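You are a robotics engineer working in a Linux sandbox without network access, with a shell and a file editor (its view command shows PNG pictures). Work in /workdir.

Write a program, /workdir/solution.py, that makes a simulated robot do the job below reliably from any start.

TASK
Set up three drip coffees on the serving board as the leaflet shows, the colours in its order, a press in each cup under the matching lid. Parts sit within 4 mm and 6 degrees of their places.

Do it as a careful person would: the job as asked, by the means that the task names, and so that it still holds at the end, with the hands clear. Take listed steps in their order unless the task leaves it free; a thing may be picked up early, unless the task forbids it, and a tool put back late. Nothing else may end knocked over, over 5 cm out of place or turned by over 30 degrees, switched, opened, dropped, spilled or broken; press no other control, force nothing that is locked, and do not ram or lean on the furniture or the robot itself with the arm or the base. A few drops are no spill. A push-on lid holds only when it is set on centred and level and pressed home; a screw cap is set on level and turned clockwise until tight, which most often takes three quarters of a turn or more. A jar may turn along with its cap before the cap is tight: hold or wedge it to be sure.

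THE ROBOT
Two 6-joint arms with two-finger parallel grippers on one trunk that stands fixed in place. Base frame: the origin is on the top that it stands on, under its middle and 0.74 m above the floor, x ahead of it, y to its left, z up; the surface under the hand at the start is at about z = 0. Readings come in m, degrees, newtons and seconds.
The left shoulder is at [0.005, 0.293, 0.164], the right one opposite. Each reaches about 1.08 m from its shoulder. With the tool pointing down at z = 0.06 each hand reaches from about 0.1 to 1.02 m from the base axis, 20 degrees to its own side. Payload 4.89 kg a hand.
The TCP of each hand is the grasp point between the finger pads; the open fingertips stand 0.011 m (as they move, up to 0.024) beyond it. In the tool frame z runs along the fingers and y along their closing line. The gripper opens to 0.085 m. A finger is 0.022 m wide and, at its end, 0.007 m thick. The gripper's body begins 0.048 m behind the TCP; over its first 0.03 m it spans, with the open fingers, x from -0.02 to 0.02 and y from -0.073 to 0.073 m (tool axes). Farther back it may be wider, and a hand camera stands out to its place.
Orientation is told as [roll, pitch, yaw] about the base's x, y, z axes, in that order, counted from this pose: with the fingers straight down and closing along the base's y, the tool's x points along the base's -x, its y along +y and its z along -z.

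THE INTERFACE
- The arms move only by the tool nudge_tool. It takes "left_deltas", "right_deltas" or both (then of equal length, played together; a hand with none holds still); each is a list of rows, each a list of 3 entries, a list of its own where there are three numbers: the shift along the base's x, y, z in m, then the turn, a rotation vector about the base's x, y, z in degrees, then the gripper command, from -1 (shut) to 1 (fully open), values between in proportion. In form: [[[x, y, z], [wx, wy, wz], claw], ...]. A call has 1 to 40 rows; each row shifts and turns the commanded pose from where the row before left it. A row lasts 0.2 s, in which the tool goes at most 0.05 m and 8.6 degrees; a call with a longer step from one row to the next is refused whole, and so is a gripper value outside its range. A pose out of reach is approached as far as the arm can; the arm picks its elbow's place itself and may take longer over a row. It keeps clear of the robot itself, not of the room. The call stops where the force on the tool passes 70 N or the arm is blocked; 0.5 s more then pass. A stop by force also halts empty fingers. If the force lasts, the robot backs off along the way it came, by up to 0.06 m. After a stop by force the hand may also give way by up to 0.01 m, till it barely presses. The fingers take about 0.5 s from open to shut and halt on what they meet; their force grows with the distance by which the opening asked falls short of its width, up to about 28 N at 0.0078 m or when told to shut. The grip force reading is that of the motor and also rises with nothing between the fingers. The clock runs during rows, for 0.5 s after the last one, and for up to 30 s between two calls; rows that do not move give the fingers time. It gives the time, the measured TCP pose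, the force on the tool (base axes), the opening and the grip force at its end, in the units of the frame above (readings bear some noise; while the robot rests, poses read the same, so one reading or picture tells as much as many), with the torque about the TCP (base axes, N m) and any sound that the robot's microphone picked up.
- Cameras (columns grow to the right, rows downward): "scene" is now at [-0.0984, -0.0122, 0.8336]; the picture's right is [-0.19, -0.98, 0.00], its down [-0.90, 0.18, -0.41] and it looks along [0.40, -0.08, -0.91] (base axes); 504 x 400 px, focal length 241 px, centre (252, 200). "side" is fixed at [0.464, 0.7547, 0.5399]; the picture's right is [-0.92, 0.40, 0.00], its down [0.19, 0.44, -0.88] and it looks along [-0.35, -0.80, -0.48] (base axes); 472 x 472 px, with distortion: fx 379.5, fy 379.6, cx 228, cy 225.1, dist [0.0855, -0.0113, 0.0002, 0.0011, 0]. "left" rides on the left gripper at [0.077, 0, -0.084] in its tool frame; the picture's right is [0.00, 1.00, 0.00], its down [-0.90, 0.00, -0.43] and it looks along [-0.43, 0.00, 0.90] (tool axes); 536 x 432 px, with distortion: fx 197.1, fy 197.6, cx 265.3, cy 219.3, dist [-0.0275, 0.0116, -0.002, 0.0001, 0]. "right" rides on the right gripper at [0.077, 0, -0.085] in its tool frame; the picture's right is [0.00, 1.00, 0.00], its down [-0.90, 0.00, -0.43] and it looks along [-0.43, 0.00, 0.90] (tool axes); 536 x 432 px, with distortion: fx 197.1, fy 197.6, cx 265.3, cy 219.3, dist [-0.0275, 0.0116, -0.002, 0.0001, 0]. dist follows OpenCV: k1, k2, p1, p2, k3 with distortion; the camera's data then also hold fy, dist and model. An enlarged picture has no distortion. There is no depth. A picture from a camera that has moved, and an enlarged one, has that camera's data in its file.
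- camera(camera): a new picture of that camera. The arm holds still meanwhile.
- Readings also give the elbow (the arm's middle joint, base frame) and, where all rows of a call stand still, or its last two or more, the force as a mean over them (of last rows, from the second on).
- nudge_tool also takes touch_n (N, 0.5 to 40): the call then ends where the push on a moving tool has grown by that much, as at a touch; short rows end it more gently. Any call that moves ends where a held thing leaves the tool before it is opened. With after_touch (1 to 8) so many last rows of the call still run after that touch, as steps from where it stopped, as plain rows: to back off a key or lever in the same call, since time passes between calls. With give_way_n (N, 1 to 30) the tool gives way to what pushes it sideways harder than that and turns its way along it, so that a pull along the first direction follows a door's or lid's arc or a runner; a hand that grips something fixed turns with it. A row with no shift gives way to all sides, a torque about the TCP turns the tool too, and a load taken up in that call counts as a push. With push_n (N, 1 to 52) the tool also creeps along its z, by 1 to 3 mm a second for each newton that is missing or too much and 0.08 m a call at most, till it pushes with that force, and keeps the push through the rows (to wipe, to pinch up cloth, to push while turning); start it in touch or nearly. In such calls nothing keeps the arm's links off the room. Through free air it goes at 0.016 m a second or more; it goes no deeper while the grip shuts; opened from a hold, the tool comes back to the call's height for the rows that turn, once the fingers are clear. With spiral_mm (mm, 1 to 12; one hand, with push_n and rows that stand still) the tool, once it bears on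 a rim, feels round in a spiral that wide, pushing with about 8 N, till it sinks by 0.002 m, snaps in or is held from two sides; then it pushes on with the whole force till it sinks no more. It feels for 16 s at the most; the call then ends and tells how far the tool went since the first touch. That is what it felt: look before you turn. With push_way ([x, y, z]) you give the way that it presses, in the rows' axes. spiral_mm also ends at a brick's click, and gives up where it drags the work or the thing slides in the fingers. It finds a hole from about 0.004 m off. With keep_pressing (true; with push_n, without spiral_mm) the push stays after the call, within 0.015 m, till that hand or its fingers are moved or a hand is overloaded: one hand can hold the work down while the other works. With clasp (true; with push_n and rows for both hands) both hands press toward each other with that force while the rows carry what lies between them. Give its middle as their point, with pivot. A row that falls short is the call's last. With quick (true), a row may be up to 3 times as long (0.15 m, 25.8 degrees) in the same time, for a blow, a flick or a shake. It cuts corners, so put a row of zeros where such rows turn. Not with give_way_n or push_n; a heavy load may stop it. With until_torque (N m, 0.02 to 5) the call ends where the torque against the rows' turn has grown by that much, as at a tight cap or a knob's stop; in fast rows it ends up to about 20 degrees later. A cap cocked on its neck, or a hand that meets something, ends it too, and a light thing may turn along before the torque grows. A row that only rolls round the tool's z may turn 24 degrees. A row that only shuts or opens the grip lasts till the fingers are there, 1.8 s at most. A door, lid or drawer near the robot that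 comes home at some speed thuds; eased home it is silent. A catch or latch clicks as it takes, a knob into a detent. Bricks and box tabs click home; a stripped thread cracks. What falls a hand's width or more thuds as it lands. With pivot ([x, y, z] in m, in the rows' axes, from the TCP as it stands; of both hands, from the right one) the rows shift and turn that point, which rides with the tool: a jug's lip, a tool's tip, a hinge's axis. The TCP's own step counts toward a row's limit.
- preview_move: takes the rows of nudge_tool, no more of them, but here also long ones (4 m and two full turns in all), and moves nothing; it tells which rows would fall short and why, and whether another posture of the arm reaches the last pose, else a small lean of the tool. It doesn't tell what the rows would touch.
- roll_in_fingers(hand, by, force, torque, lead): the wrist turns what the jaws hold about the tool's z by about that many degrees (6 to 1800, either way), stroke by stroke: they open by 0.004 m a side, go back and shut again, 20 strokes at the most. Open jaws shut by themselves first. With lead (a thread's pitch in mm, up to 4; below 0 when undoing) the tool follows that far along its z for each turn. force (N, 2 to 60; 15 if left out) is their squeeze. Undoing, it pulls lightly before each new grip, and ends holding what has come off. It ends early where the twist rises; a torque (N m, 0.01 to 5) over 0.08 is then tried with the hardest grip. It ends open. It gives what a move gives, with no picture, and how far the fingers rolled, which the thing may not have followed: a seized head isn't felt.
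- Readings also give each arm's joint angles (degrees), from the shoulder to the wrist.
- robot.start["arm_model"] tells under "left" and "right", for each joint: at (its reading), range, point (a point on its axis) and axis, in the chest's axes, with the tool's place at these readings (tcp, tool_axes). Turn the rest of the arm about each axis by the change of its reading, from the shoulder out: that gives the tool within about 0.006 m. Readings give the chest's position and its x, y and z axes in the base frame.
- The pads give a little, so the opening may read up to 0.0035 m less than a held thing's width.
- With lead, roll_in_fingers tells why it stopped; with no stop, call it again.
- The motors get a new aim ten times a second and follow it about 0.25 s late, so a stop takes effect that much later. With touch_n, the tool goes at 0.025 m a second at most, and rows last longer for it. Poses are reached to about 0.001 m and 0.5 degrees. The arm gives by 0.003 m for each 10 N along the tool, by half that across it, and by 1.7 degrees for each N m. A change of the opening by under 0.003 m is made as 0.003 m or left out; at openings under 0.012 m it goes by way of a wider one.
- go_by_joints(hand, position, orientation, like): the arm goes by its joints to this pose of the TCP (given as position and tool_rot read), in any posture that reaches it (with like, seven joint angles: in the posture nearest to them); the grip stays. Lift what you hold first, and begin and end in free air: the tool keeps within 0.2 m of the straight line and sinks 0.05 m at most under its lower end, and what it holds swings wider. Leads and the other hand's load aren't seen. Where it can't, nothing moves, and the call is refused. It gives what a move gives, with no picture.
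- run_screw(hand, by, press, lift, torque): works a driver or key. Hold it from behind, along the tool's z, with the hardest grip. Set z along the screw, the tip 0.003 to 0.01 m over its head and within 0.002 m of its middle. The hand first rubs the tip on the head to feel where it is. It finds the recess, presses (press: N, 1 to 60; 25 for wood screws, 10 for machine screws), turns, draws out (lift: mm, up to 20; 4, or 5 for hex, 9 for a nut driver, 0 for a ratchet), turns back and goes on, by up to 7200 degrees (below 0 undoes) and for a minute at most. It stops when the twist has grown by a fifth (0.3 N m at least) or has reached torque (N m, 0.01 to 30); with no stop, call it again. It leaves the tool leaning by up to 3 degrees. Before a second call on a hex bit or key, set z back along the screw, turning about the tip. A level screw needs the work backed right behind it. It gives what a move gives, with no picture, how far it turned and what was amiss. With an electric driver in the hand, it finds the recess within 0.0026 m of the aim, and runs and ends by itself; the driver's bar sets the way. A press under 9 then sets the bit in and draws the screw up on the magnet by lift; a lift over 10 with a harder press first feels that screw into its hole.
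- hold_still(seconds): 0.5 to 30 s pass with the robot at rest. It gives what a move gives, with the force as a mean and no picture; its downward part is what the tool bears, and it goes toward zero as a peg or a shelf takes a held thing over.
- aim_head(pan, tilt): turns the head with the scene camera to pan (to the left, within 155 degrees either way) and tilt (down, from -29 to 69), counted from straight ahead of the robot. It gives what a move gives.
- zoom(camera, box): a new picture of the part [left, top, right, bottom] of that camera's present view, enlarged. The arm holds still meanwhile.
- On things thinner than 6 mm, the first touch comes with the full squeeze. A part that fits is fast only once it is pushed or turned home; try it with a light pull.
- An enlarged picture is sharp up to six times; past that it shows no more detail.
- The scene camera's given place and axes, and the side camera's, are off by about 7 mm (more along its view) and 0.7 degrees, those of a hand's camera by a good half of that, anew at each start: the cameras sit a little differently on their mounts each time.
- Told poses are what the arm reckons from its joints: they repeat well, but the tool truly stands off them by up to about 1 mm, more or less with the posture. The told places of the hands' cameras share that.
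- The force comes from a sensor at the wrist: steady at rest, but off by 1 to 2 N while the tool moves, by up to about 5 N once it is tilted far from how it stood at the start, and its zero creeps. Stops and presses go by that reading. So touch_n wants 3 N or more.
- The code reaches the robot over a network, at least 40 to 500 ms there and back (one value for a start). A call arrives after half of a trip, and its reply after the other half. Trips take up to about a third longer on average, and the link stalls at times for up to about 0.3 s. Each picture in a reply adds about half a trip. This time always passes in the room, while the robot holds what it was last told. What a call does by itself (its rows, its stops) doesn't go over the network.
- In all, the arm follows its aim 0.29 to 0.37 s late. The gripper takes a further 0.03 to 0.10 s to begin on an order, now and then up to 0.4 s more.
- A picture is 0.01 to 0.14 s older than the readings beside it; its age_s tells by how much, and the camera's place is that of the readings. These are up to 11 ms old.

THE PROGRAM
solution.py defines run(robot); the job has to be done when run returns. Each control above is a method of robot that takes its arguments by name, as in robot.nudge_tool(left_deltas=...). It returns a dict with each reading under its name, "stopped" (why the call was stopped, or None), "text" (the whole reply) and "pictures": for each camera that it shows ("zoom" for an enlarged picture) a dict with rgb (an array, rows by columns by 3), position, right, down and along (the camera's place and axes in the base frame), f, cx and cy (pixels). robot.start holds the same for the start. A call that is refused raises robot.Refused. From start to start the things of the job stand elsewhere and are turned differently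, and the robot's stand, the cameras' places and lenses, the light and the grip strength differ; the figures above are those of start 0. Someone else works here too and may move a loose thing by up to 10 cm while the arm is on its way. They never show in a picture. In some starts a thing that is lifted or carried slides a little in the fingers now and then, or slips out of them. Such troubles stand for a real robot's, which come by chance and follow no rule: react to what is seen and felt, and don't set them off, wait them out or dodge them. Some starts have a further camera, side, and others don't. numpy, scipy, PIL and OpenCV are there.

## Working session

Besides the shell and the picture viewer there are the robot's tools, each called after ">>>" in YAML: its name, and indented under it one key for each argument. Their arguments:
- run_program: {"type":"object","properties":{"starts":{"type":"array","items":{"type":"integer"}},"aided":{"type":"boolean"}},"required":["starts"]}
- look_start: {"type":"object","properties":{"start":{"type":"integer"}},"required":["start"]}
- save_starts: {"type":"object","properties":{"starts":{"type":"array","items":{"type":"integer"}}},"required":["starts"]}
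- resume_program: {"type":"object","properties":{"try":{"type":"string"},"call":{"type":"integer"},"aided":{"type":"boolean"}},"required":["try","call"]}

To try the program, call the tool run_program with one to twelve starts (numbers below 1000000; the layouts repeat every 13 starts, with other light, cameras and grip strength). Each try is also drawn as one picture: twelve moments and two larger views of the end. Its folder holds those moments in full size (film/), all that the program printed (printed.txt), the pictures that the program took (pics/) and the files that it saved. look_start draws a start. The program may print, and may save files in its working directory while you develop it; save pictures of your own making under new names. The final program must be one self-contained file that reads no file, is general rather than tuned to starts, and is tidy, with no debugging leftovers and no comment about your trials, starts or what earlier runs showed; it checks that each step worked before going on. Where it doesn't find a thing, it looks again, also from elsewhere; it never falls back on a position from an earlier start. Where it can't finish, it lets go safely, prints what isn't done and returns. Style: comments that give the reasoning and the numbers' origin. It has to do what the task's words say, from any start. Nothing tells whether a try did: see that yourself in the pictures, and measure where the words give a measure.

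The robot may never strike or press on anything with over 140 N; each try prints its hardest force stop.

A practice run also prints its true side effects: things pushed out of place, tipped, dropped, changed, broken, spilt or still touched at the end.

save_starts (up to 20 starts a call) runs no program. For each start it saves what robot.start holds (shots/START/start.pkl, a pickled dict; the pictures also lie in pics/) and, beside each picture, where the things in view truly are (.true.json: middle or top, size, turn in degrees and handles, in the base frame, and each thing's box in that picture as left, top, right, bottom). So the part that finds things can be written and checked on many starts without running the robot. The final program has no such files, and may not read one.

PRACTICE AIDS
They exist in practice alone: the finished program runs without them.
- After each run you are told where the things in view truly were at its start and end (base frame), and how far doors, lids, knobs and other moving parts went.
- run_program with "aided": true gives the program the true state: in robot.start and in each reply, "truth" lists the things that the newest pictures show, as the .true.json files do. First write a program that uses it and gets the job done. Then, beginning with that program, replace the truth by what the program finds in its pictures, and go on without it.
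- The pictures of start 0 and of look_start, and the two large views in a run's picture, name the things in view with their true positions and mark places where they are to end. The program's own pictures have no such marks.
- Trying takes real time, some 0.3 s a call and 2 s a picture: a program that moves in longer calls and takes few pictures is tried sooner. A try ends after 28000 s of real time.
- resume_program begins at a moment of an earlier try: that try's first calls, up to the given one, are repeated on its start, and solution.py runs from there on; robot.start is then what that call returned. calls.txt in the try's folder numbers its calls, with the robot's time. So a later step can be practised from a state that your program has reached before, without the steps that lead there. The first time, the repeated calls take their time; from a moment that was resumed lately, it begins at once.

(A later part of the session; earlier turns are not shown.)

```bash
cd /workdir && cat src/j_job.py
```

```text
# ---------------------------------------------------------------------------------------------
# Keeping track of the table
# ---------------------------------------------------------------------------------------------

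# Right outlines have a support of 0.4 (glass) to 0.9 in close pictures; wrong ones stay under 0.3.
GOOD_SUPPORT = 0.35
FALLEN_SUPPORT = 0.3      # a glass on its side has little more than its milk to show
# The table is searched in patches that overlap by a part's width: (x range, y range).
PATCHES = tuple(itertools.product(((-0.06, 0.32), (0.24, 0.64)), ((-0.74, -0.2), (-0.28, 0.28), (0.2, 0.74))))
HEAD_AIMS = ((0.0, 62.0), (12.0, 58.0), (-12.0, 66.0))      # one for each survey, in turn
# The arms' bases hide patches from the head. From these headings the folded arms see all the table.
SEARCH_POSTS = (("left", 40.0), ("right", 40.0), ("left", 100.0), ("left", -20.0), ("left", -80.0),
                ("right", 100.0), ("right", -20.0), ("right", -80.0))
# Views of the board that tell a camera's shift from its tilt: (yaw counted outward, height, lean).
BOARD_VIEWS = ((60.0, 0.16, 0.0), (-20.0, 0.27, 15.0), (-110.0, 0.16, 0.0))


class Workplace:
    """The robot and what it knows of the table: getting about, and looking."""

    def __init__(self, robot):
        self.world = World()
        self.order = None     # the colour for each large ring
        self.hands = {side: Hand(robot, side) for side in SIDES}
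        self.planner = Planner(self.world, {side: ArmShape(side, robot.start["arm_model"][side]) for side in SIDES})
        self.cameras = {side: Camera(robot, side, self.robot_balls, hand) for side, hand in self.hands.items()}
        self.head = Camera(robot, "scene", self.robot_balls)
        self.head_aims = itertools.cycle(HEAD_AIMS)
        self.board_measured = False

    def arm_balls(self, hand):
        tcp, axes = hand.pose()
        return self.planner.shapes[hand.side].body(tcp[None], axes[None], hand.width).balls()

    def robot_balls(self):
        """What may come between a camera and the table; the mast's upper part never does."""
        return np.vstack([MAST[MAST[:, 2] < 0.35]] + [self.arm_balls(hand)[0] for hand in self.hands.values()])

    def other(self, hand):
        return self.hands["right" if hand.side == "left" else "left"]

    def routes(self, hand, start, goal, load=None):
        opening = max(hand.opening, hand.width)
        return self.planner.routes(hand.side, start, goal, opening, self.arm_balls(self.other(hand)), load)

    def try_travel(self, hand, tcp, axes):
        """Takes the first free way that the robot also finds in reach; tells whether there was one."""
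        load = (hand.load, hand.grip[0]) if hand.load else None
        for legs in itertools.islice(self.routes(hand, hand.aim, (tcp, axes), load), 0, 40, 3):
            if hand.can_follow(legs):
                hand.follow(legs)
                return True
        return False

    def travel(self, hand, tcp, axes):
        """As try_travel, but the other arm makes way if need be."""
        if not self.try_travel(hand, tcp, axes):
            idle = self.other(hand)
            headings = [heading for heading in PARK_HEADINGS if heading != idle.parked_at]
            if not any(self.try_park(idle, heading) and self.try_travel(hand, tcp, axes) for heading in headings):
                raise Setback(f"there is no free way for the {hand.side} hand")

    def try_park(self, hand, heading):
        if hand.parked_at != heading:
            tcp, axes = self.planner.parked(hand.side, heading)
            if self.try_travel(hand, tcp[0], axes[0]):
                hand.parked_at = heading
        return hand.parked_at == heading

    def park_both(self):
        """One arm may be in the other's way, or a stack in the way of a shoulder, hence the turns."""
        for heading in PARK_HEADINGS:
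            for hand in 2 * list(self.hands.values()):
                if hand.parked_at not in PARK_HEADINGS[:PARK_HEADINGS.index(heading)]:
                    self.try_park(hand, heading)

    def survey(self):
        """Finds everything afresh: with the head camera, and with the hands' where that is not enough."""
        self.park_both()
        self.world.parts = [part for part in self.world.parts if part.ring is not None]
        self.head.aim(*next(self.head_aims))
        self.look_for_board_and_leaflet(self.head)
        pictures = self.look_for_parts(self.head)
        for side, heading in SEARCH_POSTS:
            if self.world.board is not None and self.order and not self.world.missing():
                break
            hand = self.hands[side]
            self.try_park(self.other(hand), PARK_HEADINGS[0])
            if self.try_park(hand, heading):
                if self.world.board is None or not self.order:
                    self.look_for_board_and_leaflet(self.cameras[side])
                pictures += self.look_for_parts(self.cameras[side])
        if self.world.board is None or not self.order:
            raise Setback("the board is not to be found" if self.order else "the leaflet cannot be read")
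        for name in self.world.missing().elements():
            self.world.parts += filter(None, [self.look_for_fallen(name, pictures)])
        # A part that did not show in its place and has turned up on the table is loose again.
        for part in [part for part in self.world.parts if not part.seen]:
            if part.name not in self.world.missing():
                self.world.parts.remove(part)
            part.seen = True
        if not self.board_measured:
            for hand in self.hands.values():
                self.measure_board(hand)
            self.board_measured = True

    def look_for_board_and_leaflet(self, camera):
        picture = camera.zoom()
        board = find_board(picture)
        if board is not None and (self.world.board is None or np.linalg.norm(board[:2] - self.world.board[:2]) > 0.03):
            self.world.board, self.board_measured = board, False
        leaflet = None if self.order else find_leaflet(picture)
        if leaflet is not None:
            self.world.leaflet = flat_place(leaflet)
            close = camera.zoom(placed(leaflet, on_leaflet([-0.1, -0.1, 1.1, 1.1], [-0.1, 1.1, 1.1, -0.1])))
            self.order = read_order(close, leaflet)

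    def look_for_parts(self, camera):
        outlook, pictures = camera.outlook(), []
        for x_range, y_range in PATCHES:
            spots = np.array(list(itertools.product(np.linspace(*x_range, 8), np.linspace(*y_range, 10), (0.0, 0.05))))
            in_view = outlook.looks_down_on(spots) & outlook.shows(spots)
            if in_view.mean() > 0.2:
                pictures.append(camera.zoom(spots[in_view]))
                self.take_note(pictures[-1])
        return pictures

    def look_for_fallen(self, name, pictures):
        """Searches the pictures for a part that may lie on its side; gives the part, or None."""
        colour, _, kind = name.rpartition(" ")
        fits = filter(None, (find_fallen(picture, self.world, kind) for picture in pictures if kind in FALLEN))
        best = max(fits, key=lambda fit: fit.support, default=None)
        if best and best.support > FALLEN_SUPPORT:
            return Part(kind, colour, best.xy, lying=flat_place(best.pose)[2])
        return None

    def take_note(self, picture):
        """Brings the list of parts up to date with a picture; gives the parts that it showed."""
        shown = []
        for found in find_parts(picture, self.world):
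            # Two parts' middles are at least 51 mm apart, so a find within 35 mm is the same thing.
            there = [part for part in self.world.loose() if np.linalg.norm(part.xy - found.xy) < 0.035]
            known = next((part for part in there if part.name == found.name), None)
            if known:
                if found.doubt < 2 * known.doubt:
                    known.xy, known.doubt = found.xy, found.doubt
                shown.append(known)
            elif all(found.doubt < 2 * part.doubt for part in there):
                self.world.parts = [part for part in self.world.parts if part not in there] + [found]
                shown.append(found)
        # One too many of a sort means that one was moved: the one whose spot now shows empty.
        for part in self.world.loose():
            surplus = self.world.names()[part.name] > THE_SET[part.name]
            if surplus and part not in shown and picture.shows(cylinder(part.foot, 0.03, 0.05)).all():
                self.world.parts.remove(part)
        return shown

    def measure_board(self, hand):
        """Finds the board's exact place, which way round it lies, and the hand camera's mounting error."""
        self.try_park(self.other(hand), PARK_HEADINGS[0])
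        camera, sign = self.cameras[hand.side], self.planner.shapes[hand.side].sign
        over_stacks = max((part.z + part.spec.height for part in self.world.parts if part.ring is not None), default=0)
        middle, pictures = at_height(self.world.board, 0), []
        whole_board = placed(upright(middle, self.world.board[2]), 1.15 * slab_outline(UP)[:, :3])
        for yaw, height, lean in BOARD_VIEWS:
            for more_yaw, more_height in itertools.product((0, 25, -25, 50, -50), (0.0, 0.06)):
                axes = tool_axes(sign * (yaw + more_yaw), lean)
                # The tool points 4 cm past the board's middle, so that the fingers hide little of it.
                tcp = middle + (height + more_height + over_stacks) / axes[2, 2] * axes[:, 2] - 0.042 * axes[:, 0] * [1, 1, 0]
                fits = self.planner.room(hand.side, tcp[None], axes[None], hand.opening, self.arm_balls(self.other(hand)))
                if fits[0] > 0 and self.try_travel(hand, tcp, axes):
                    pictures.append(camera.zoom(whole_board))
                    break
        if len(pictures) < 2:
            raise Setback(f"the {hand.side} hand cannot get a view of the board")
        # The right way round has a support of 0.8 to 0.9, the wrong one of 0.4 to 0.65.
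        fits = []
        for half_turn in (0, 180):
            for picture in pictures:
                picture.place(np.zeros(6))
            fits.append(fit_mount(pictures, self.world.board + [0, 0, half_turn], self.world))
        mount, board, support = max(fits, key=lambda fit: fit[2])
        if support < 0.6:
            raise Setback(f"the board does not show clearly to the {hand.side} hand")
        camera.mount, camera.error_per_metre, self.world.board = mount, 0.006, board
        for part in self.world.parts:
            if part.ring is not None:
                part.xy = self.world.ring_xy(part.ring)

    def fit_part(self, picture, part, within):
        """The part's outline fitted near where it should be, past whatever stands in front of it."""
        beside_it = [p for p in self.world.parts if np.linalg.norm(p.xy - part.xy) < 0.02]
        cups_round_it = [p for p in beside_it if p.kind == "cup" and part.kind == "press"]

        def hidden(points):
            covered = self.world.covers(points, picture.position, beside_it)
            for cup in cups_round_it:
                covered |= SHAPES["cup"].hides(points - cup.foot, picture.position - cup.foot)
            return covered

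        if part.lying is not None:
            spans = within, within, 0, 0, 0, 0.15
            return fit_outline(picture, fallen_outline(part.kind), upright(part.foot, part.lying), spans, hidden)
        return fit_outline(picture, SHAPES[part.kind].outline, upright(part.foot), (within, within, 0, 0, 0, 0), hidden)

    def locate(self, hand, part, within):
        """Measures a part's place from close by; tells whether it was there."""
        picture = self.cameras[hand.side].zoom(cylinder(part.foot, part.spec.blocks[0][0] + 0.02, part.spec.height))
        fit = self.fit_part(picture, part, within)
        least = GOOD_SUPPORT if part.lying is None else FALLEN_SUPPORT
        there = fit.support > least and np.linalg.norm(fit.xy - part.xy) < 1.5 * within
        if there:
            part.xy = fit.xy
        return there

    def locate_seat(self, hand, goal):
        """Measures the middle of what a part goes into: a ring, or the glass or cup in that ring."""
        holders = [part for part in self.world.stack(goal.ring) if part.kind in ("glass", "cup")]
        if holders:
            return holders[-1].xy if self.locate(hand, holders[-1], 0.005) else None
        picture = self.cameras[hand.side].zoom(cylinder(at_height(goal.xy, 0), 0.06, RING_Z))
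        fit = fit_board(picture, self.world.board, 0.005, self.world)
        return placed(fit.pose, np.array([RINGS[goal.ring][0], 0, 0]))[:2] if fit.support > GOOD_SUPPORT else None

    def locate_load(self, hand):
        """Measures how the part sits in the fingers; tells whether it shows there.

        Between the pads it can only slide and tilt in their plane. So much freedom also lets a wrong
        edge in, and so a slide counts only where it fits clearly better than none.
        """
        shape, depth, (foot, axes) = SHAPES[hand.load.kind], hand.load.spec.depth, hand.load_pose()
        picture = self.cameras[hand.side].zoom(cylinder(foot - depth * UP, shape.radius + 0.012, shape.top + depth))
        firm = fit_outline(picture, shape.outline, (foot, axes), (0.002, 0.0025, 0.0015, 0, 0, 0))
        slid = max((fit_outline(picture, shape.outline, (foot - share * depth * UP, axes), (0.012, 0.0025, 0.008, 0, 0.15, 0))
                    for share in (0.2, 0.7)), key=lambda fit: fit.support)
        fit = slid if slid.support > firm.support + 0.08 else firm
        if fit.support > GOOD_SUPPORT:
            hand.note_load_pose(fit.pose)
        return fit.support > GOOD_SUPPORT


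# ---------------------------------------------------------------------------------------------
# The job
# ---------------------------------------------------------------------------------------------

MOST_SETBACKS, MOST_MOVES, SEATING_TRIES = 10, 45, 3
ABOVE_RIM = 0.008       # free moves end this far above what could be touched; the rest is by feel


class Job(Workplace):
    def __init__(self, robot):
        super().__init__(robot)
        self.busy = SIDES[0]
        self.plan = None      # the one that is being carried out
        self.moves = 0

    def open_places(self):
        """The empty places of the leaflet's steps, in its order; each as the part that will stand there."""
        places = []
        for kind, spec in KINDS.items():
            for ring in (3,) if kind == "pot" else range(3):
                if not any(part.kind == kind for part in self.world.stack(ring)):
                    colour = self.order[ring] if kind in ("cup", "lid") else ""
                    places.append(Part(kind, colour, self.world.ring_xy(ring), spec.seat_z, ring))
        return places

    def best_plan(self, part, goal):
        parks = {side: sorted(PARK_HEADINGS, key=lambda heading: heading != hand.parked_at)
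                 for side, hand in self.hands.items()}
        return self.planner.best_plan(part, goal, parks, self.busy)

    def next_plan(self):
        """The easiest move of the present step; what goes first leaves more room for the rest."""
        fallen_parts = [part for part in self.world.parts if part.lying is not None]
        if fallen_parts:
            return self.plan_to_make_room(fallen_parts)
        places = self.open_places()
        moves = [(part, goal) for goal in places if goal.kind == places[0].kind
                 for part in self.world.loose() if part.name == goal.name]
        if not moves:
            raise Setback(f"no {places[0].name} is to be found")
        plans = []
        for part, goal in sorted(moves, key=lambda move: np.linalg.norm(move[0].xy - move[1].xy)):
            plans += filter(None, [self.best_plan(part, goal)])
            if plans and plans[-1].cost < 1.0:
                break
        if plans:
            return min(plans, key=lambda plan: plan.cost)
        return self.plan_to_make_room(list(dict.fromkeys(part for part, _ in moves)))

    def plan_to_make_room(self, wanted):
        """Sets a part down where it can be taken anew in a better hold, or else a neighbour that hems it in."""
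        neighbours = sorted((np.linalg.norm(part.xy - other.xy), index) for index, other in enumerate(self.world.loose())
                            for part in wanted if other not in wanted)
        for part in wanted + [self.world.loose()[index] for apart, index in neighbours if apart < 0.15]:
            spots = self.planner.free_spots(part)
            for spot in spots[::max(len(spots) // 6, 1)]:
                plan = self.best_plan(part, Part(part.kind, part.colour, spot))
                if plan:
                    return plan
        raise Setback(f"neither hand can get at the {wanted[0].name}")

    def look_pose(self, hand, goal, yaw):
        """Where the camera sees the seat beside the held part, and from where the part can go straight over it."""
        _, axes = hand.pose_for_load(goal.foot, yaw)
        look, _ = self.planner.approach(hand.load, goal, axes[None], hand.grip[0])
        return look[0], axes

    def take(self, hand, plan):
        """Picks the part up. Tells False if it had been moved or had less room than was thought."""
        part, spec = plan.part, plan.part.spec
        axes = tool_axes(plan.take_yaw, plan.take_lean)
        offset = grasp_offset(spec, axes)
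        hand.opening = spec.open_to_take
        self.travel(hand, part.foot + offset + HOVER * UP, axes)
        if not self.still_there(hand, part):
            return False
        if self.planner.room_to_take(hand.side, part, axes[None], self.arm_balls(self.other(hand)))[0] < 0:
            return False
        rise = spec.depth + ABOVE_RIM
        hand.go(part.foot + offset + rise * UP)
        if not self.locate(hand, part, 0.006):
            hand.go(part.foot + offset + HOVER * UP)
            if self.still_there(hand, part):
                raise Setback(f"the {part.name} does not show clearly from close by")
            return False
        hand.go(part.foot + offset + rise * UP)
        hand.settle()
        if hand.lower(rise, 0.005):
            raise Setback(f"a finger met something on the way down to the {part.name}")
        hand.set_opening(spec.open_to_hold)
        if not hand.holds(part):
            hand.set_opening(spec.open_to_take)
            raise Setback(f"the fingers missed the {part.name}")
        hand.load = part
        hand.note_load_pose(upright(part.foot, plan.take_yaw))
        hand.go(hand.aim[0] + 0.03 * UP, step=0.015)
        return True

    def still_there(self, hand, part):
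        """Looks at a part and its surroundings, as far as someone may have moved it."""
        picture = self.cameras[hand.side].zoom(cylinder(part.foot, 0.15, 0.05))
        if part in self.take_note(picture) and part.lying is None:
            return True
        if part in self.world.parts:
            self.world.parts.remove(part)
        if part.name not in self.world.missing():
            return False
        found = None if part.lying is None else self.look_for_fallen(part.name, [picture])
        if found is None:
            raise Setback(f"the {part.name} is no longer where it was")
        # The closing fingers turn a fallen part by the last few degrees.
        as_planned = abs(wrap(found.lying - part.lying)) < 5 and np.linalg.norm(found.xy - part.xy) < 0.035
        part.xy, part.lying = found.xy, found.lying
        self.world.parts.append(part)
        return as_planned

    def lower_load(self, hand, goal, yaw):
        """Brings the load over its goal and down by feel; tells whether it went all the way home.

        On a rim it stops a whole entry too high, which is 6 mm at the least.
        """
        spec = goal.spec
        over = hand.pose_for_load(at_height(goal.xy, hand.load_pose()[0][2]), yaw)
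        near = hand.pose_for_load(goal.foot + (spec.entry + ABOVE_RIM) * UP, yaw)
        hand.follow([straight(hand.aim, over), straight(over, near)])
        hand.settle()
        for _ in range(2):      # a mere graze of the rim also ends a descent
            hand.lower(hand.load_pose()[0][2] - goal.z + 0.008, 0.003)
            self.check_hold(hand)
            too_high, limit = hand.load_pose()[0][2] - goal.z, np.clip(0.4 * spec.entry, 0.003, 0.008)
            if too_high < limit:
                break
        return abs(too_high) < limit

    def check_hold(self, hand):
        if not hand.holds(hand.load):
            raise Setback(f"the {hand.load.name} slipped out of the fingers")

    def put(self, hand, plan):
        part, goal = plan.part, plan.goal
        for _ in range(SEATING_TRIES):
            self.travel(hand, *self.look_pose(hand, goal, plan.leave_yaw))
            self.check_hold(hand)
            if goal.ring is not None:
                seat = self.locate_seat(hand, goal)
                if seat is None:
                    self.board_measured = False
                    raise Setback(f"the seat for the {part.name} does not show where it was")
                goal.xy = seat
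            if not self.locate_load(hand):
                raise Setback(f"the {part.name} sits badly in the fingers")
            if self.lower_load(hand, goal, plan.leave_yaw):
                break
            hand.go(hand.aim[0] + (goal.spec.entry + ABOVE_RIM) * UP, step=0.015)
        else:
            raise Setback(f"the {part.name} would not go home")
        part.xy, part.z, part.ring = goal.xy, goal.z, goal.ring
        self.release(hand)
        if not self.locate(hand, part, 0.003):
            part.seen = False
            raise Setback(f"the {part.name} does not show where it was put")

    def stand_up(self, hand, plan):
        """Sets a fallen part down after a quarter turn. It then leans only by its droop, and settles on its foot."""
        part, axes = plan.part, tool_axes(plan.leave_yaw, plan.leave_lean)
        down = tcp_to_leave(part, plan.goal, axes)
        self.travel(hand, down + HOVER * UP, axes)
        self.check_hold(hand)
        hand.go(down + 2 * ABOVE_RIM * UP)
        hand.lower(2 * ABOVE_RIM + 0.004, 0.003)
        part.xy, part.lying, part.doubt = plan.goal.xy, None, 0.02
        self.release(hand)

    def release(self, hand):
        spec, hand.load = hand.load.spec, None
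        hand.set_opening(spec.open_to_leave)
        hand.go(hand.aim[0] + (spec.depth + 0.025) * UP, step=0.02)

    def carry_out(self, plan):
        hand, self.plan, self.busy = self.hands[plan.side], plan, plan.side
        if not self.try_park(self.other(hand), plan.park):
            self.park_both()
            if not self.try_park(self.other(hand), plan.park):
                raise Setback("the other arm cannot get out of the way")
        if self.take(hand, plan):
            (self.put if plan.part.lying is None else self.stand_up)(hand, plan)
        self.plan = None

    def get_clear(self):
        """After a setback: puts back what is held and lifts the hand away."""
        plan, self.plan = self.plan, None
        if plan:
            self.planner.failures[plan.part.name, plan.side, plan.take_lean] += 1
        hand = self.hands[self.busy]
        if hand.load and hand.empty:
            self.world.parts.remove(hand.load)
            hand.load = None
        if hand.load:
            try:
                self.travel(hand, *hand.pose_for_load(hand.load.foot + 0.1 * UP, plan.take_yaw))
            finally:
                # Wherever it has got to, the part is lowered until it stands; it is never dropped.
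                hand.lower(hand.load_pose()[0][2] + 0.01, 0.005)
                hand.load.xy = hand.load_pose()[0][:2]
                self.release(hand)

    def inspect(self):
        """A last look from the head, with the arms away: is each stack's top where it belongs?"""
        self.park_both()
        picture = self.head.zoom(cylinder(at_height(self.world.board, 0), BOARD_HALF[0] + 0.03, 0.18))
        tops = [self.world.stack(ring)[-1] for ring in range(len(RINGS))]
        for part in tops:
            part.seen = self.fit_part(picture, part, 0.025).support > GOOD_SUPPORT
        if self.world.missing():
            raise Setback(f"not to be seen in its place: {', '.join(self.world.missing())}")

    def work(self):
        self.survey()
        while self.open_places():
            self.moves += 1
            if self.moves > MOST_MOVES:
                raise Setback("too many moves have come to nothing")
            self.carry_out(self.next_plan())
        self.inspect()


def run(robot):
    job, troubles = Job(robot), Counter()
    while sum(troubles.values()) < MOST_SETBACKS and max(troubles.values(), default=0) < 4:
        try:
            job.get_clear()
            job.work()
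            print("Done: three drip coffees and the sugar pot stand on the board.")
            return
        except (Setback, robot.Refused) as trouble:
            print(f"Setback: {trouble}.")
            troubles[str(trouble)] += 1
    for step in (job.get_clear, job.park_both):
        try:
            step()
        except (Setback, robot.Refused) as trouble:
            print(f"Setback: {trouble}.")
    if job.order and job.world.board is not None:
        left = [goal.name for goal in job.open_places()] + [part.name for part in job.world.parts if not part.seen]
        print(f"Not done: {', '.join(left) or 'the last check'}.")
    else:
        print("Not done: nothing has been set up.")
```

```bash
cd /workdir && cat src/c_arm.py src/d_plan.py
```

```text
# ---------------------------------------------------------------------------------------------
# The robot's shape, for telling how much room a pose leaves
# ---------------------------------------------------------------------------------------------

# Link lengths and sideways offsets, from robot.start["arm_model"].
SHOULDER_Z, UPPER_ARM, FOREARM = 0.164, 0.425, 0.392
UPPER_ARM_OFFSET, WRIST_OFFSET, WRIST_LINK, WRIST_TO_TCP = 0.138, 0.134, 0.100, 0.242
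FULL_OPENING = 0.085
FINGERS_DOWN = np.diag([-1.0, 1.0, -1.0])   # the tool's axes at roll = pitch = yaw = 0
# The head's mast as balls (x, y, z, radius): its foot, the bracket across it, the pole leaning back.
MAST = np.array([[0, 0, 0.03, 0.05], [0, 0, 0.07, 0.05]] + [[x, 0, 0.095, 0.03] for x in (0.045, -0.05, -0.08, -0.11)]
                + [[-0.02 - 0.11 * t, 0, 0.12 + 0.7 * t, 0.035] for t in np.linspace(0, 1, 16)])


def tool_axes(yaw, lean=0.0):
    """The tool turned by yaw and leant about its closing line; a positive lean raises the camera."""
    return turn("z", yaw) @ turn("y", lean) @ FINGERS_DOWN


def fingertip(opening):
    """How far the tips stand beyond the TCP. The fingers swing on 57 mm links, 11 to 24 mm."""
    return 0.024 - 0.057 + np.sqrt(0.057 ** 2 - (opening / 2 - 0.0063) ** 2)


def gripper_balls(opening):
    """The gripper as balls (x, y, z, radius) in the tool frame."""
    half, tip = opening / 2, fingertip(opening)
    finger = [(x, half + 0.005 + out, tip - back, 0.006)
              for x in (-0.006, 0.006) for back, out in ((0.005, 0), (0.015, 0.003), (0.027, 0.003))]
    elbow_y = 0.048 + 0.12 * opening
    finger += [(0, half + 0.017, tip - 0.047, 0.015), (0, (half + 0.017 + elbow_y) / 2, -0.06, 0.016),
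               (0, elbow_y, -0.085, 0.017), (0, 0.015, -0.068, 0.021)]
    body = [(0, 0, -0.105, 0.04), (0, 0, -0.135, 0.04), (0, 0, -0.17, 0.04),
            (-0.043, 0, -0.082, 0.021), (-0.043, 0, -0.1, 0.021),      # the block opposite the camera
            (0.055, 0, -0.105, 0.015), (0.081, 0, -0.093, 0.023)]      # the camera and its bracket
    return np.array(finger + [(x, -y, z, r) for x, y, z, r in finger] + body)


def ball_chain(start, end, count, radius):
    """Balls along a link, for N poses at once: (N, count, 4)."""
    t = np.linspace(0, 1, count)[None, :, None]
    centres = start[:, None] * (1 - t) + end[:, None] * t
    return np.concatenate([centres, np.full(centres.shape[:2] + (1,), radius)], axis=2)


def gap_between(a, b):
    """Smallest gap between two sets of balls, (N, A, 4) and (N or 1, B, 4), for each of N poses."""
    apart = np.linalg.norm(a[:, :, None, :3] - b[:, None, :, :3], axis=3)
    return (apart - a[:, :, None, 3] - b[:, None, :, 3]).min(axis=(1, 2))


@dataclass
class Body:
    """One arm at N poses: its balls, and whether each pose is within the joints' ranges."""
    root: np.ndarray      # base, shoulder housing and upper arm
    middle: np.ndarray    # elbow and forearm
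    hand: np.ndarray      # wrist and gripper
    grip: np.ndarray      # the gripper alone
    bulk: np.ndarray      # the links as things in the room meet them, which is 25 mm thicker than they look
    reached: np.ndarray

    def balls(self):
        return np.concatenate([self.root, self.middle, self.hand], axis=1)


class ArmShape:
    """Inverse kinematics of one arm in its usual posture: elbow up, wrist ahead of the forearm."""

    def __init__(self, side, model):
        self.base = np.array(model["point"][0][:2] + [0.0])
        self.sign = 1.0 if side == "left" else -1.0    # the arms are mirror images

    def polar(self, tcp, axes):
        """Heading of the arm's plane, and the wrist's distance from the base within that plane."""
        wrist = tcp - WRIST_TO_TCP * axes[..., 2] - self.base
        distance = np.maximum(np.hypot(wrist[..., 0], wrist[..., 1]), WRIST_OFFSET)
        heading = np.arctan2(wrist[..., 1], wrist[..., 0]) + self.sign * np.arcsin(WRIST_OFFSET / distance)
        return np.degrees(heading), np.sqrt(distance ** 2 - WRIST_OFFSET ** 2)

    def directions(self, heading):
        """Unit vectors along the arm's plane and toward the side that the shoulder stands out to."""
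        c, s = np.cos(np.radians(heading)), np.sin(np.radians(heading))
        return np.stack([c, s, 0 * c], -1), self.sign * np.stack([s, -c, 0 * c], -1)

    def to_polar(self, tcp, axes):
        """A pose as heading, reach, height, twist (the tool's yaw counted from the heading) and lean."""
        heading, reach = self.polar(tcp, axes)
        yaw, lean, _ = Rotation.from_matrix(axes @ FINGERS_DOWN).as_euler("ZYX", degrees=True)
        return np.array([heading, reach, tcp[2], wrap(yaw - heading), lean])

    def from_polar(self, heading, reach, height, twist, lean):
        ahead, aside = self.directions(heading)
        axes = tool_axes(heading + twist, lean)
        tcp = self.base + reach[..., None] * ahead + WRIST_OFFSET * aside + WRIST_TO_TCP * axes[..., 2]
        tcp[..., 2] = height
        return tcp, axes

    def body(self, tcp, axes, opening):
        heading, reach = self.polar(tcp, axes)
        ahead, aside = self.directions(heading)
        wrist = tcp - WRIST_TO_TCP * axes[:, :, 2]
        link = self.sign * unit(np.cross(aside, axes[:, :, 2]))
        wrist_root = wrist - WRIST_LINK * link
        hub = np.broadcast_to(self.base + SHOULDER_Z * UP, wrist.shape)
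        out, up = ((wrist_root - hub) * ahead).sum(1), wrist_root[:, 2] - SHOULDER_Z
        span = np.hypot(out, up)
        bend = np.arccos(np.clip((span ** 2 - UPPER_ARM ** 2 - FOREARM ** 2) / (2 * UPPER_ARM * FOREARM), -1, 1))
        lift = np.arctan2(out, up) - np.arctan2(FOREARM * np.sin(bend), UPPER_ARM + FOREARM * np.cos(bend))
        elbow = hub + UPPER_ARM * (np.sin(lift)[:, None] * ahead + np.cos(lift)[:, None] * UP)
        twist = np.arctan2((axes[:, :, 1] * link).sum(1), -(axes[:, :, 0] * link).sum(1))
        # A few degrees inside the joints' ranges, and well away from the singular postures.
        reached = ((reach > 0.07) & (np.degrees(bend) > 20) & (np.degrees(bend) < 157)
                   & (np.degrees(lift) > -88) & (np.abs(np.degrees(twist)) < 168) & (np.abs(heading) < 165))
        grip = gripper_balls(opening)
        grip = np.concatenate([tcp[:, None] + np.einsum("nij,kj->nki", axes, grip[:, :3]),
                               np.broadcast_to(grip[:, 3:], (len(tcp), len(grip), 1))], axis=2)
        offset = UPPER_ARM_OFFSET * aside
        root = [ball_chain(hub - 0.15 * UP, hub - 0.12 * UP, 2, 0.076), ball_chain(hub - 0.08 * UP, hub, 3, 0.062),
                ball_chain(hub + 0.05 * aside, hub + 0.155 * aside, 4, 0.062),
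                ball_chain(hub + offset, elbow + offset, 10, 0.055)]
        middle = [ball_chain(elbow + 0.155 * aside, elbow, 4, 0.062),
                  ball_chain(elbow, wrist_root - WRIST_OFFSET * aside, 9, 0.046)]
        joints = [ball_chain(wrist_root - (WRIST_OFFSET + 0.01) * aside, wrist_root, 4, 0.044),
                  ball_chain(wrist_root - 0.02 * link, wrist, 4, 0.044),
                  ball_chain(wrist - 0.02 * axes[:, :, 2], wrist + 0.04 * axes[:, :, 2], 2, 0.044)]
        # The upper arm's lower end hangs down to a glass's rim, unless the arm leans well back.
        heel = self.base + offset + np.where(np.degrees(lift) < -23, 0.118, 0.098)[:, None] * UP
        bulk = [balls + [0, 0, 0, 0.025] for balls in root[3:] + middle + joints] + [ball_chain(heel, heel, 1, 0.029)]
        groups = root, middle, joints + [grip], [grip], bulk
        return Body(*(np.concatenate(group, axis=1) for group in groups), reached)


# ---------------------------------------------------------------------------------------------
# Planning: which hand, how turned, and along which way
# ---------------------------------------------------------------------------------------------

# Gaps that the ball model has to show. The first three are where preview_move starts to object.
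KEEP_FROM_OWN_ARM, KEEP_FROM_OTHER_ARM, KEEP_FROM_MAST, KEEP_FROM_THINGS = 0.027, 0.028, 0.004, 0.004
AMPLE_ROOM = 0.014                  # more room than this is not worth a worse posture
CARRY_CLEARANCE = 0.018             # at speed the arm cuts curves by a few mm
HOVER = 0.14                        # above a grasp; the camera then sees 0.16 m all round the part
TALLEST_LOOSE = KINDS["glass"].height
LOWEST_WAY = TALLEST_LOOSE + 0.045  # for the TCP, which the fingertips stand up to 24 mm beyond
LEG_POSES = 41                      # so many are checked along a leg, 2 to 3 cm apart
CAMERA_IN_TOOL = np.array([0.077, 0.0, -0.084])
YAWS = np.arange(-180.0, 180.0, 10.0)
# The tool's lean for taking and for leaving a part, the best first.
LEANS = ((0.0, 0.0), (12.0, 12.0), (24.0, 24.0), (36.0, 36.0), (46.0, 46.0))
# A quarter turn stands a fallen part up. 70 degrees will do: from there each kind settles on its foot.
LEANS_TO_STAND_UP = ((-32.0, 58.0), (-16.0, 62.0), (52.0, -38.0), (-1.0, 69.0), (34.0, -40.0))
MOST_LEAN_IN_CUP = 12.0             # with more, the fingers would meet the cup's rim
# Where an idle arm waits: its heading, counted outward. It stays above the leaflet's height.
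PARK_HEADINGS = (120.0, 150.0, 80.0, 20.0)
PARK_REACH, PARK_HEIGHT = 0.30, 0.36       # folded so far that the upper arm leans back by 26 degrees


def grasp_offset(spec, axes):
    """From a part's foot to the TCP that holds it.

    The point 12 mm behind the fingertips lies on the part's axis. A leaning pad's corner hangs
    lower than its middle, so the hold is that much higher.
    """
    along = axes[..., 2]
    lean_sine = np.hypot(along[..., 0], along[..., 1])[..., None]
    return (spec.tip_z + 0.012 + 0.006 * lean_sine) * UP - (fingertip(spec.width) - 0.012) * along


def foot_in_tool(spec, lean):
    axes = tool_axes(0.0, lean)
    return -grasp_offset(spec, axes) @ axes


def yaws_to_take(part, lean):
    """A standing part is round. A fallen one is taken across its axis, with the wrist toward its top end."""
    return YAWS if part.lying is None else np.array([part.lying + (180.0 if lean < 0 else 0.0)])


def tcp_to_leave(part, goal, axes):
    """Where the TCP is when the part stands at its goal. Leant far over, the gripper needs 45 mm under it."""
    rise = 0.0 if part.lying is None else max(part.spec.hold, 0.045) - part.spec.axis_z
    return goal.foot + rise * UP + grasp_offset(part.spec, axes)


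def look_past_load(goal, foot, tcp, axes):
    """The TCP moved back from over a seat until the held part no longer hides that from the camera."""
    radius, top = goal.spec.blocks[0]
    camera, toward_camera = tcp + axes @ CAMERA_IN_TOOL, unit(axes[..., 0] * [1, 1, 0])
    out, over_seat = ((camera - foot) * toward_camera).sum(axis=-1), camera[..., 2] - goal.z - goal.spec.entry
    shadow = np.max([out + (radius + 0.004 - out) * over_seat / (camera[..., 2] - foot[2] - z) for z in (0, top)], axis=0)
    return tcp - np.maximum(shadow + RINGS[0][2], 0)[..., None] * toward_camera


@dataclass
class Plan:
    part: Part
    goal: Part          # the same part as it will stand afterwards
    side: str
    park: float         # where the other arm waits meanwhile
    take_yaw: float
    take_lean: float
    leave_yaw: float
    leave_lean: float
    cost: float


class Planner:
    def __init__(self, world, shapes):
        self.world, self.shapes = world, shapes
        self.failures = Counter()       # by (part's name, side, lean), so that a next try differs

    def parked(self, side, heading, twist=0.0):
        shape = self.shapes[side]
        return shape.from_polar(*np.array([[shape.sign * heading], [PARK_REACH], [PARK_HEIGHT], [twist], [0.0]]))

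    def room(self, side, tcp, axes, opening, other, without=(), keep=KEEP_FROM_THINGS):
        """By how much each pose exceeds the gaps it has to keep; below zero it can't be used."""
        body = self.shapes[side].body(tcp, axes, opening)
        room = np.full(len(tcp), -1.0)
        ok = body.reached
        if ok.any():
            balls = body.balls()[ok]
            links = self.world.gap(body.bulk[ok]) - KEEP_FROM_THINGS
            room[ok] = np.min([gap_between(body.hand[ok], body.root[ok]) - KEEP_FROM_OWN_ARM,
                               gap_between(balls, MAST[None]) - KEEP_FROM_MAST,
                               gap_between(balls, other) - KEEP_FROM_OTHER_ARM,
                               self.world.gap(body.grip[ok], without) - keep,
                               np.where(links < 0, links, AMPLE_ROOM)], axis=0)     # their model errs on the safe side
        return room

    def room_to_take(self, side, part, axes, other):
        grasp = part.foot + grasp_offset(part.spec, axes)
        return np.min([self.room(side, grasp + rise * UP, axes, part.spec.open_to_take, other, (part,))
                       for rise in (0.0, 0.035, 0.08, HOVER)], axis=0)

    def room_under_load(self, tcp, axes, part, foot, keep):
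        """As room, for the held part; foot is its place in the tool frame. It may slide down on the way."""
        lowest = tcp + axes @ foot - max(part.spec.depth - keep, 0) * UP
        points = lowest[:, None] + np.vstack([circle(part.spec.blocks[0][0], 0, 8)[:, :3], np.zeros(3)])
        gap = self.world.gap(np.pad(points, ((0, 0), (0, 0), (0, 1))), [part])
        return np.minimum(gap, lowest[:, 2] - TALLEST_LOOSE) - keep      # a glass may have been moved anywhere

    def approach(self, part, goal, axes, foot):
        """For N postures of the tool: the TCP that looks at the seat and the TCP over it, as low as they can be."""
        if part.lying is not None:
            return 2 * [tcp_to_leave(part, goal, axes) + HOVER * UP]
        look, over = np.full((2, len(axes), 3), np.nan)
        for height in max(TALLEST_LOOSE, goal.z + goal.spec.entry) + CARRY_CLEARANCE + np.arange(0.003, 0.15, 0.01):
            left = np.isnan(look[:, 0])
            over[left] = at_height(goal.xy, height) - axes[left] @ foot
            back = look_past_load(goal, at_height(goal.xy, height), over[left], axes[left])
            room = [self.room_under_load(back + t * (over[left] - back), axes[left], part, foot, 0.008) for t in (0, 0.5, 1)]
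            look[left] = np.where(np.min(room, axis=0)[:, None] >= 0, back, np.nan)
            if not np.isnan(look).any():
                break
        return np.where(np.isnan(look), over, look), over

    def room_to_leave(self, side, part, goal, axes, look, over, other):
        seat = [p for p in self.world.parts if np.linalg.norm(p.xy - goal.xy) < 0.02]
        down = tcp_to_leave(part, goal, axes)
        return np.min([self.room(side, tcp, axes, part.spec.open_to_leave, other, [part] + seat)
                       for tcp in (down, 0.7 * down + 0.3 * over, 0.3 * down + 0.7 * over, over, look)], axis=0)

    def posture_cost(self, side, xy, yaws, axes, room):
        """Little room costs most; a wrist turned far from its middle costs a little."""
        heading, _ = self.shapes[side].polar(np.broadcast_to(at_height(xy, 0), (len(axes), 3)), axes)
        cost = np.maximum(AMPLE_ROOM - room, 0) / AMPLE_ROOM * 3 + np.abs(wrap(yaws - heading)) / 300
        return np.where(room < 0, np.inf, cost)

    def waiting_places(self, side, headings):
        """Those of the headings at which an idle arm is clear of things, each with the arm's balls."""
        for heading in headings:
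            body = self.shapes[side].body(*self.parked(side, heading), FULL_OPENING)
            if self.world.gap(body.bulk)[0] >= KEEP_FROM_THINGS:
                yield heading, body.balls()

    def best_plan(self, part, goal, parks, busy):
        """The best way to bring a part to its goal, or None.

        parks lists the headings at which each arm can wait, the handiest first; busy is the arm at work.
        """
        best = None
        in_cup = part.kind == "press" and goal.ring is not None
        for rank, (lean, leave_lean) in enumerate(LEANS if part.lying is None else LEANS_TO_STAND_UP):
            if (in_cup and lean > MOST_LEAN_IN_CUP) or (best and best.cost < rank + 0.8):
                break
            yaws, foot = yaws_to_take(part, lean), foot_in_tool(part.spec, lean)
            taking, leaving = tool_axes(yaws, lean), tool_axes(YAWS, leave_lean)
            look, over = self.approach(part, goal, leaving, foot)
            for side, idle in (SIDES, SIDES[::-1]):
                for park, other in self.waiting_places(idle, parks[idle]):
                    take = self.posture_cost(side, part.xy, yaws, taking, self.room_to_take(side, part, taking, other))
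                    if np.isinf(take.min()):
                        continue
                    room = self.room_to_leave(side, part, goal, leaving, look, over, other)
                    leave = self.posture_cost(side, goal.xy, YAWS, leaving, room)
                    both = take[:, None] + leave[None] + np.abs(wrap(yaws[:, None] - YAWS[None])) / 400
                    i, j = np.unravel_index(both.argmin(), both.shape)
                    cost = (both[i, j] + rank + 0.3 * (park != parks[idle][0]) + 0.5 * (side != busy)
                            + 2 * self.failures[part.name, side, lean])
                    if cost >= (best.cost if best else np.inf):
                        continue
                    ends = (part.foot - taking[i] @ foot, taking[i]), (look[j], leaving[j])
                    if next(self.routes(side, *ends, part.spec.width, other, (part, foot)), None):
                        best = Plan(part, goal, side, park, yaws[i], lean, YAWS[j], leave_lean, cost)
                        if both[i, j] < 1.0:
                            break
        return best

    def free_spots(self, part):
        """Places to set a part aside, nearest first: in the open, with a hand's room all round."""
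        spots = np.array(list(itertools.product(np.arange(0.1, 0.5, 0.04), np.arange(-0.52, 0.53, 0.04))))
        open_all_round = self.world.clearing(spots, (part,)) > 0.07
        for centre, radius in [(shape.base[:2], 0.28) for shape in self.shapes.values()] + [((0, 0), 0.17), (part.xy, 0.06)]:
            open_all_round &= np.linalg.norm(spots - centre, axis=1) > radius
        return sorted(spots[open_all_round], key=lambda spot: np.linalg.norm(spot - part.xy))

    def plain_ways(self, start, goal):
        """Ways between two poses in polar form, each a list of legs; the short and low ones come first.

        They swing round the arm's own base, as the arm itself does. Folding the arm for the swing is
        the only safe way while something tall might be under the shoulder unseen.
        """
        t = np.linspace(0, 1, LEG_POSES)
        if not self.world.tall_part_missing():
            for height in np.arange(max(min(start[2], goal[2]), LOWEST_WAY), 0.46, 0.02):
                for arch, bulge in itertools.product((0.0, 0.1), (0.0, 0.06, -0.12, 0.14)):
                    way = np.linspace(start, goal, len(t))
                    way[:, 2] = np.maximum(way[:, 2], height)
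                    way[:, 1:3] += np.sin(np.pi * t)[:, None] * [bulge, arch]
                    yield [way]
        for height, reach in itertools.product((PARK_HEIGHT, PARK_HEIGHT + 0.08), (PARK_REACH, PARK_REACH - 0.08)):
            corners = np.array([start, start, goal, goal])
            corners[:, 2], corners[1:3, 1] = height, reach
            yield legs_through(corners)

    def detours(self, start, goal, room):
        """As plain_ways, for tight spots: by way of two poses out of a random sample. room judges poses."""
        if self.world.tall_part_missing():
            return
        random = np.random.default_rng(0)
        sides = []
        for end in (start, goal):
            column = end + np.outer(np.arange(0.0, 0.3, 0.01), [0, 0, 1, 0, 0])
            column = column[(room(column) >= 0) & (column[:, 2] >= LOWEST_WAY)]
            if not len(column):
                return
            posts = column[0] + random.uniform(-1, 1, (80, 5)) * [35, 0.25, 0.1, 30, 0] + [0, 0, 0.07, 0, 0]
            posts = np.vstack([column[0], posts[(room(posts) >= 0) & (posts[:, 2] >= LOWEST_WAY)]])
            sides.append([(column[0], post) for post in posts if room(np.linspace(column[0], post, 21)).min() >= 0])
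        choices = [np.array([*first, *second[::-1]]) for first, second in itertools.product(*sides)]
        choices.sort(key=lambda corners: np.linalg.norm(np.diff(corners, axis=0) * [0.01, 1, 1, 0.002, 0], axis=1).sum())
        yield from map(legs_through, choices[::len(choices) // 150 + 1])

    def routes(self, side, start, goal, opening, other, load=None):
        """The free ways from one pose to another, each as legs: up, across, down.

        load is the held part and its foot's place in the tool frame.
        """
        shape, without = self.shapes[side], [load[0]] if load else []

        def room_across(tcp, axes):
            room = self.room(side, tcp, axes, opening, other, without, CARRY_CLEARANCE)
            return np.minimum(room, self.room_under_load(tcp, axes, *load, CARRY_CLEARANCE)) if load else room

        ends = shape.to_polar(*start), shape.to_polar(*goal)
        detours = self.detours(*ends, lambda poses: room_across(*shape.from_polar(*poses.T)) - 0.001)
        for way in itertools.chain(self.plain_ways(*ends), detours):
            tcp, axes = shape.from_polar(*np.vstack(way).T)
            # What the ends differ by from the polar form (a slight roll) is blended in along the way.
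            t = np.linspace(0, 1, len(tcp))
            for weight, end, index in ((1 - t, start, 0), (t, goal, -1)):
                rest = Rotation.from_matrix(axes[index].T @ end[1]).as_rotvec()
                axes = axes @ Rotation.from_rotvec(weight[:, None] * rest).as_matrix()
                tcp[:, :2] += weight[:, None] * (end[0] - tcp[index])[:2]
            room = room_across(tcp, axes)
            # A high way may lead out of a tight spot, if it gets no tighter than that.
            tight = np.clip(room[0] - 0.002, -0.03, 0) if tcp[:, 2].min() > 0.3 else 0
            down = straight((tcp[-1], axes[-1]), goal)
            if room.min() >= tight and self.room(side, *down, opening, other, without).min() > -0.004:
                yield [straight(start, (tcp[0], axes[0])), *zip(np.split(tcp, len(way)), np.split(axes, len(way))), down]


def legs_through(corners):
    return [np.linspace(a, b, LEG_POSES) for a, b in zip(corners, corners[1:])]


def straight(start, goal):
    """A leg from one pose to another: the TCP goes straight and the tool turns evenly."""
    t = np.linspace(0, 1, 9)[:, None]
    swing = Rotation.from_matrix(goal[1] @ start[1].T).as_rotvec()
    return start[0] + t * (goal[0] - start[0]), Rotation.from_rotvec(t * swing).as_matrix() @ start[1]
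```

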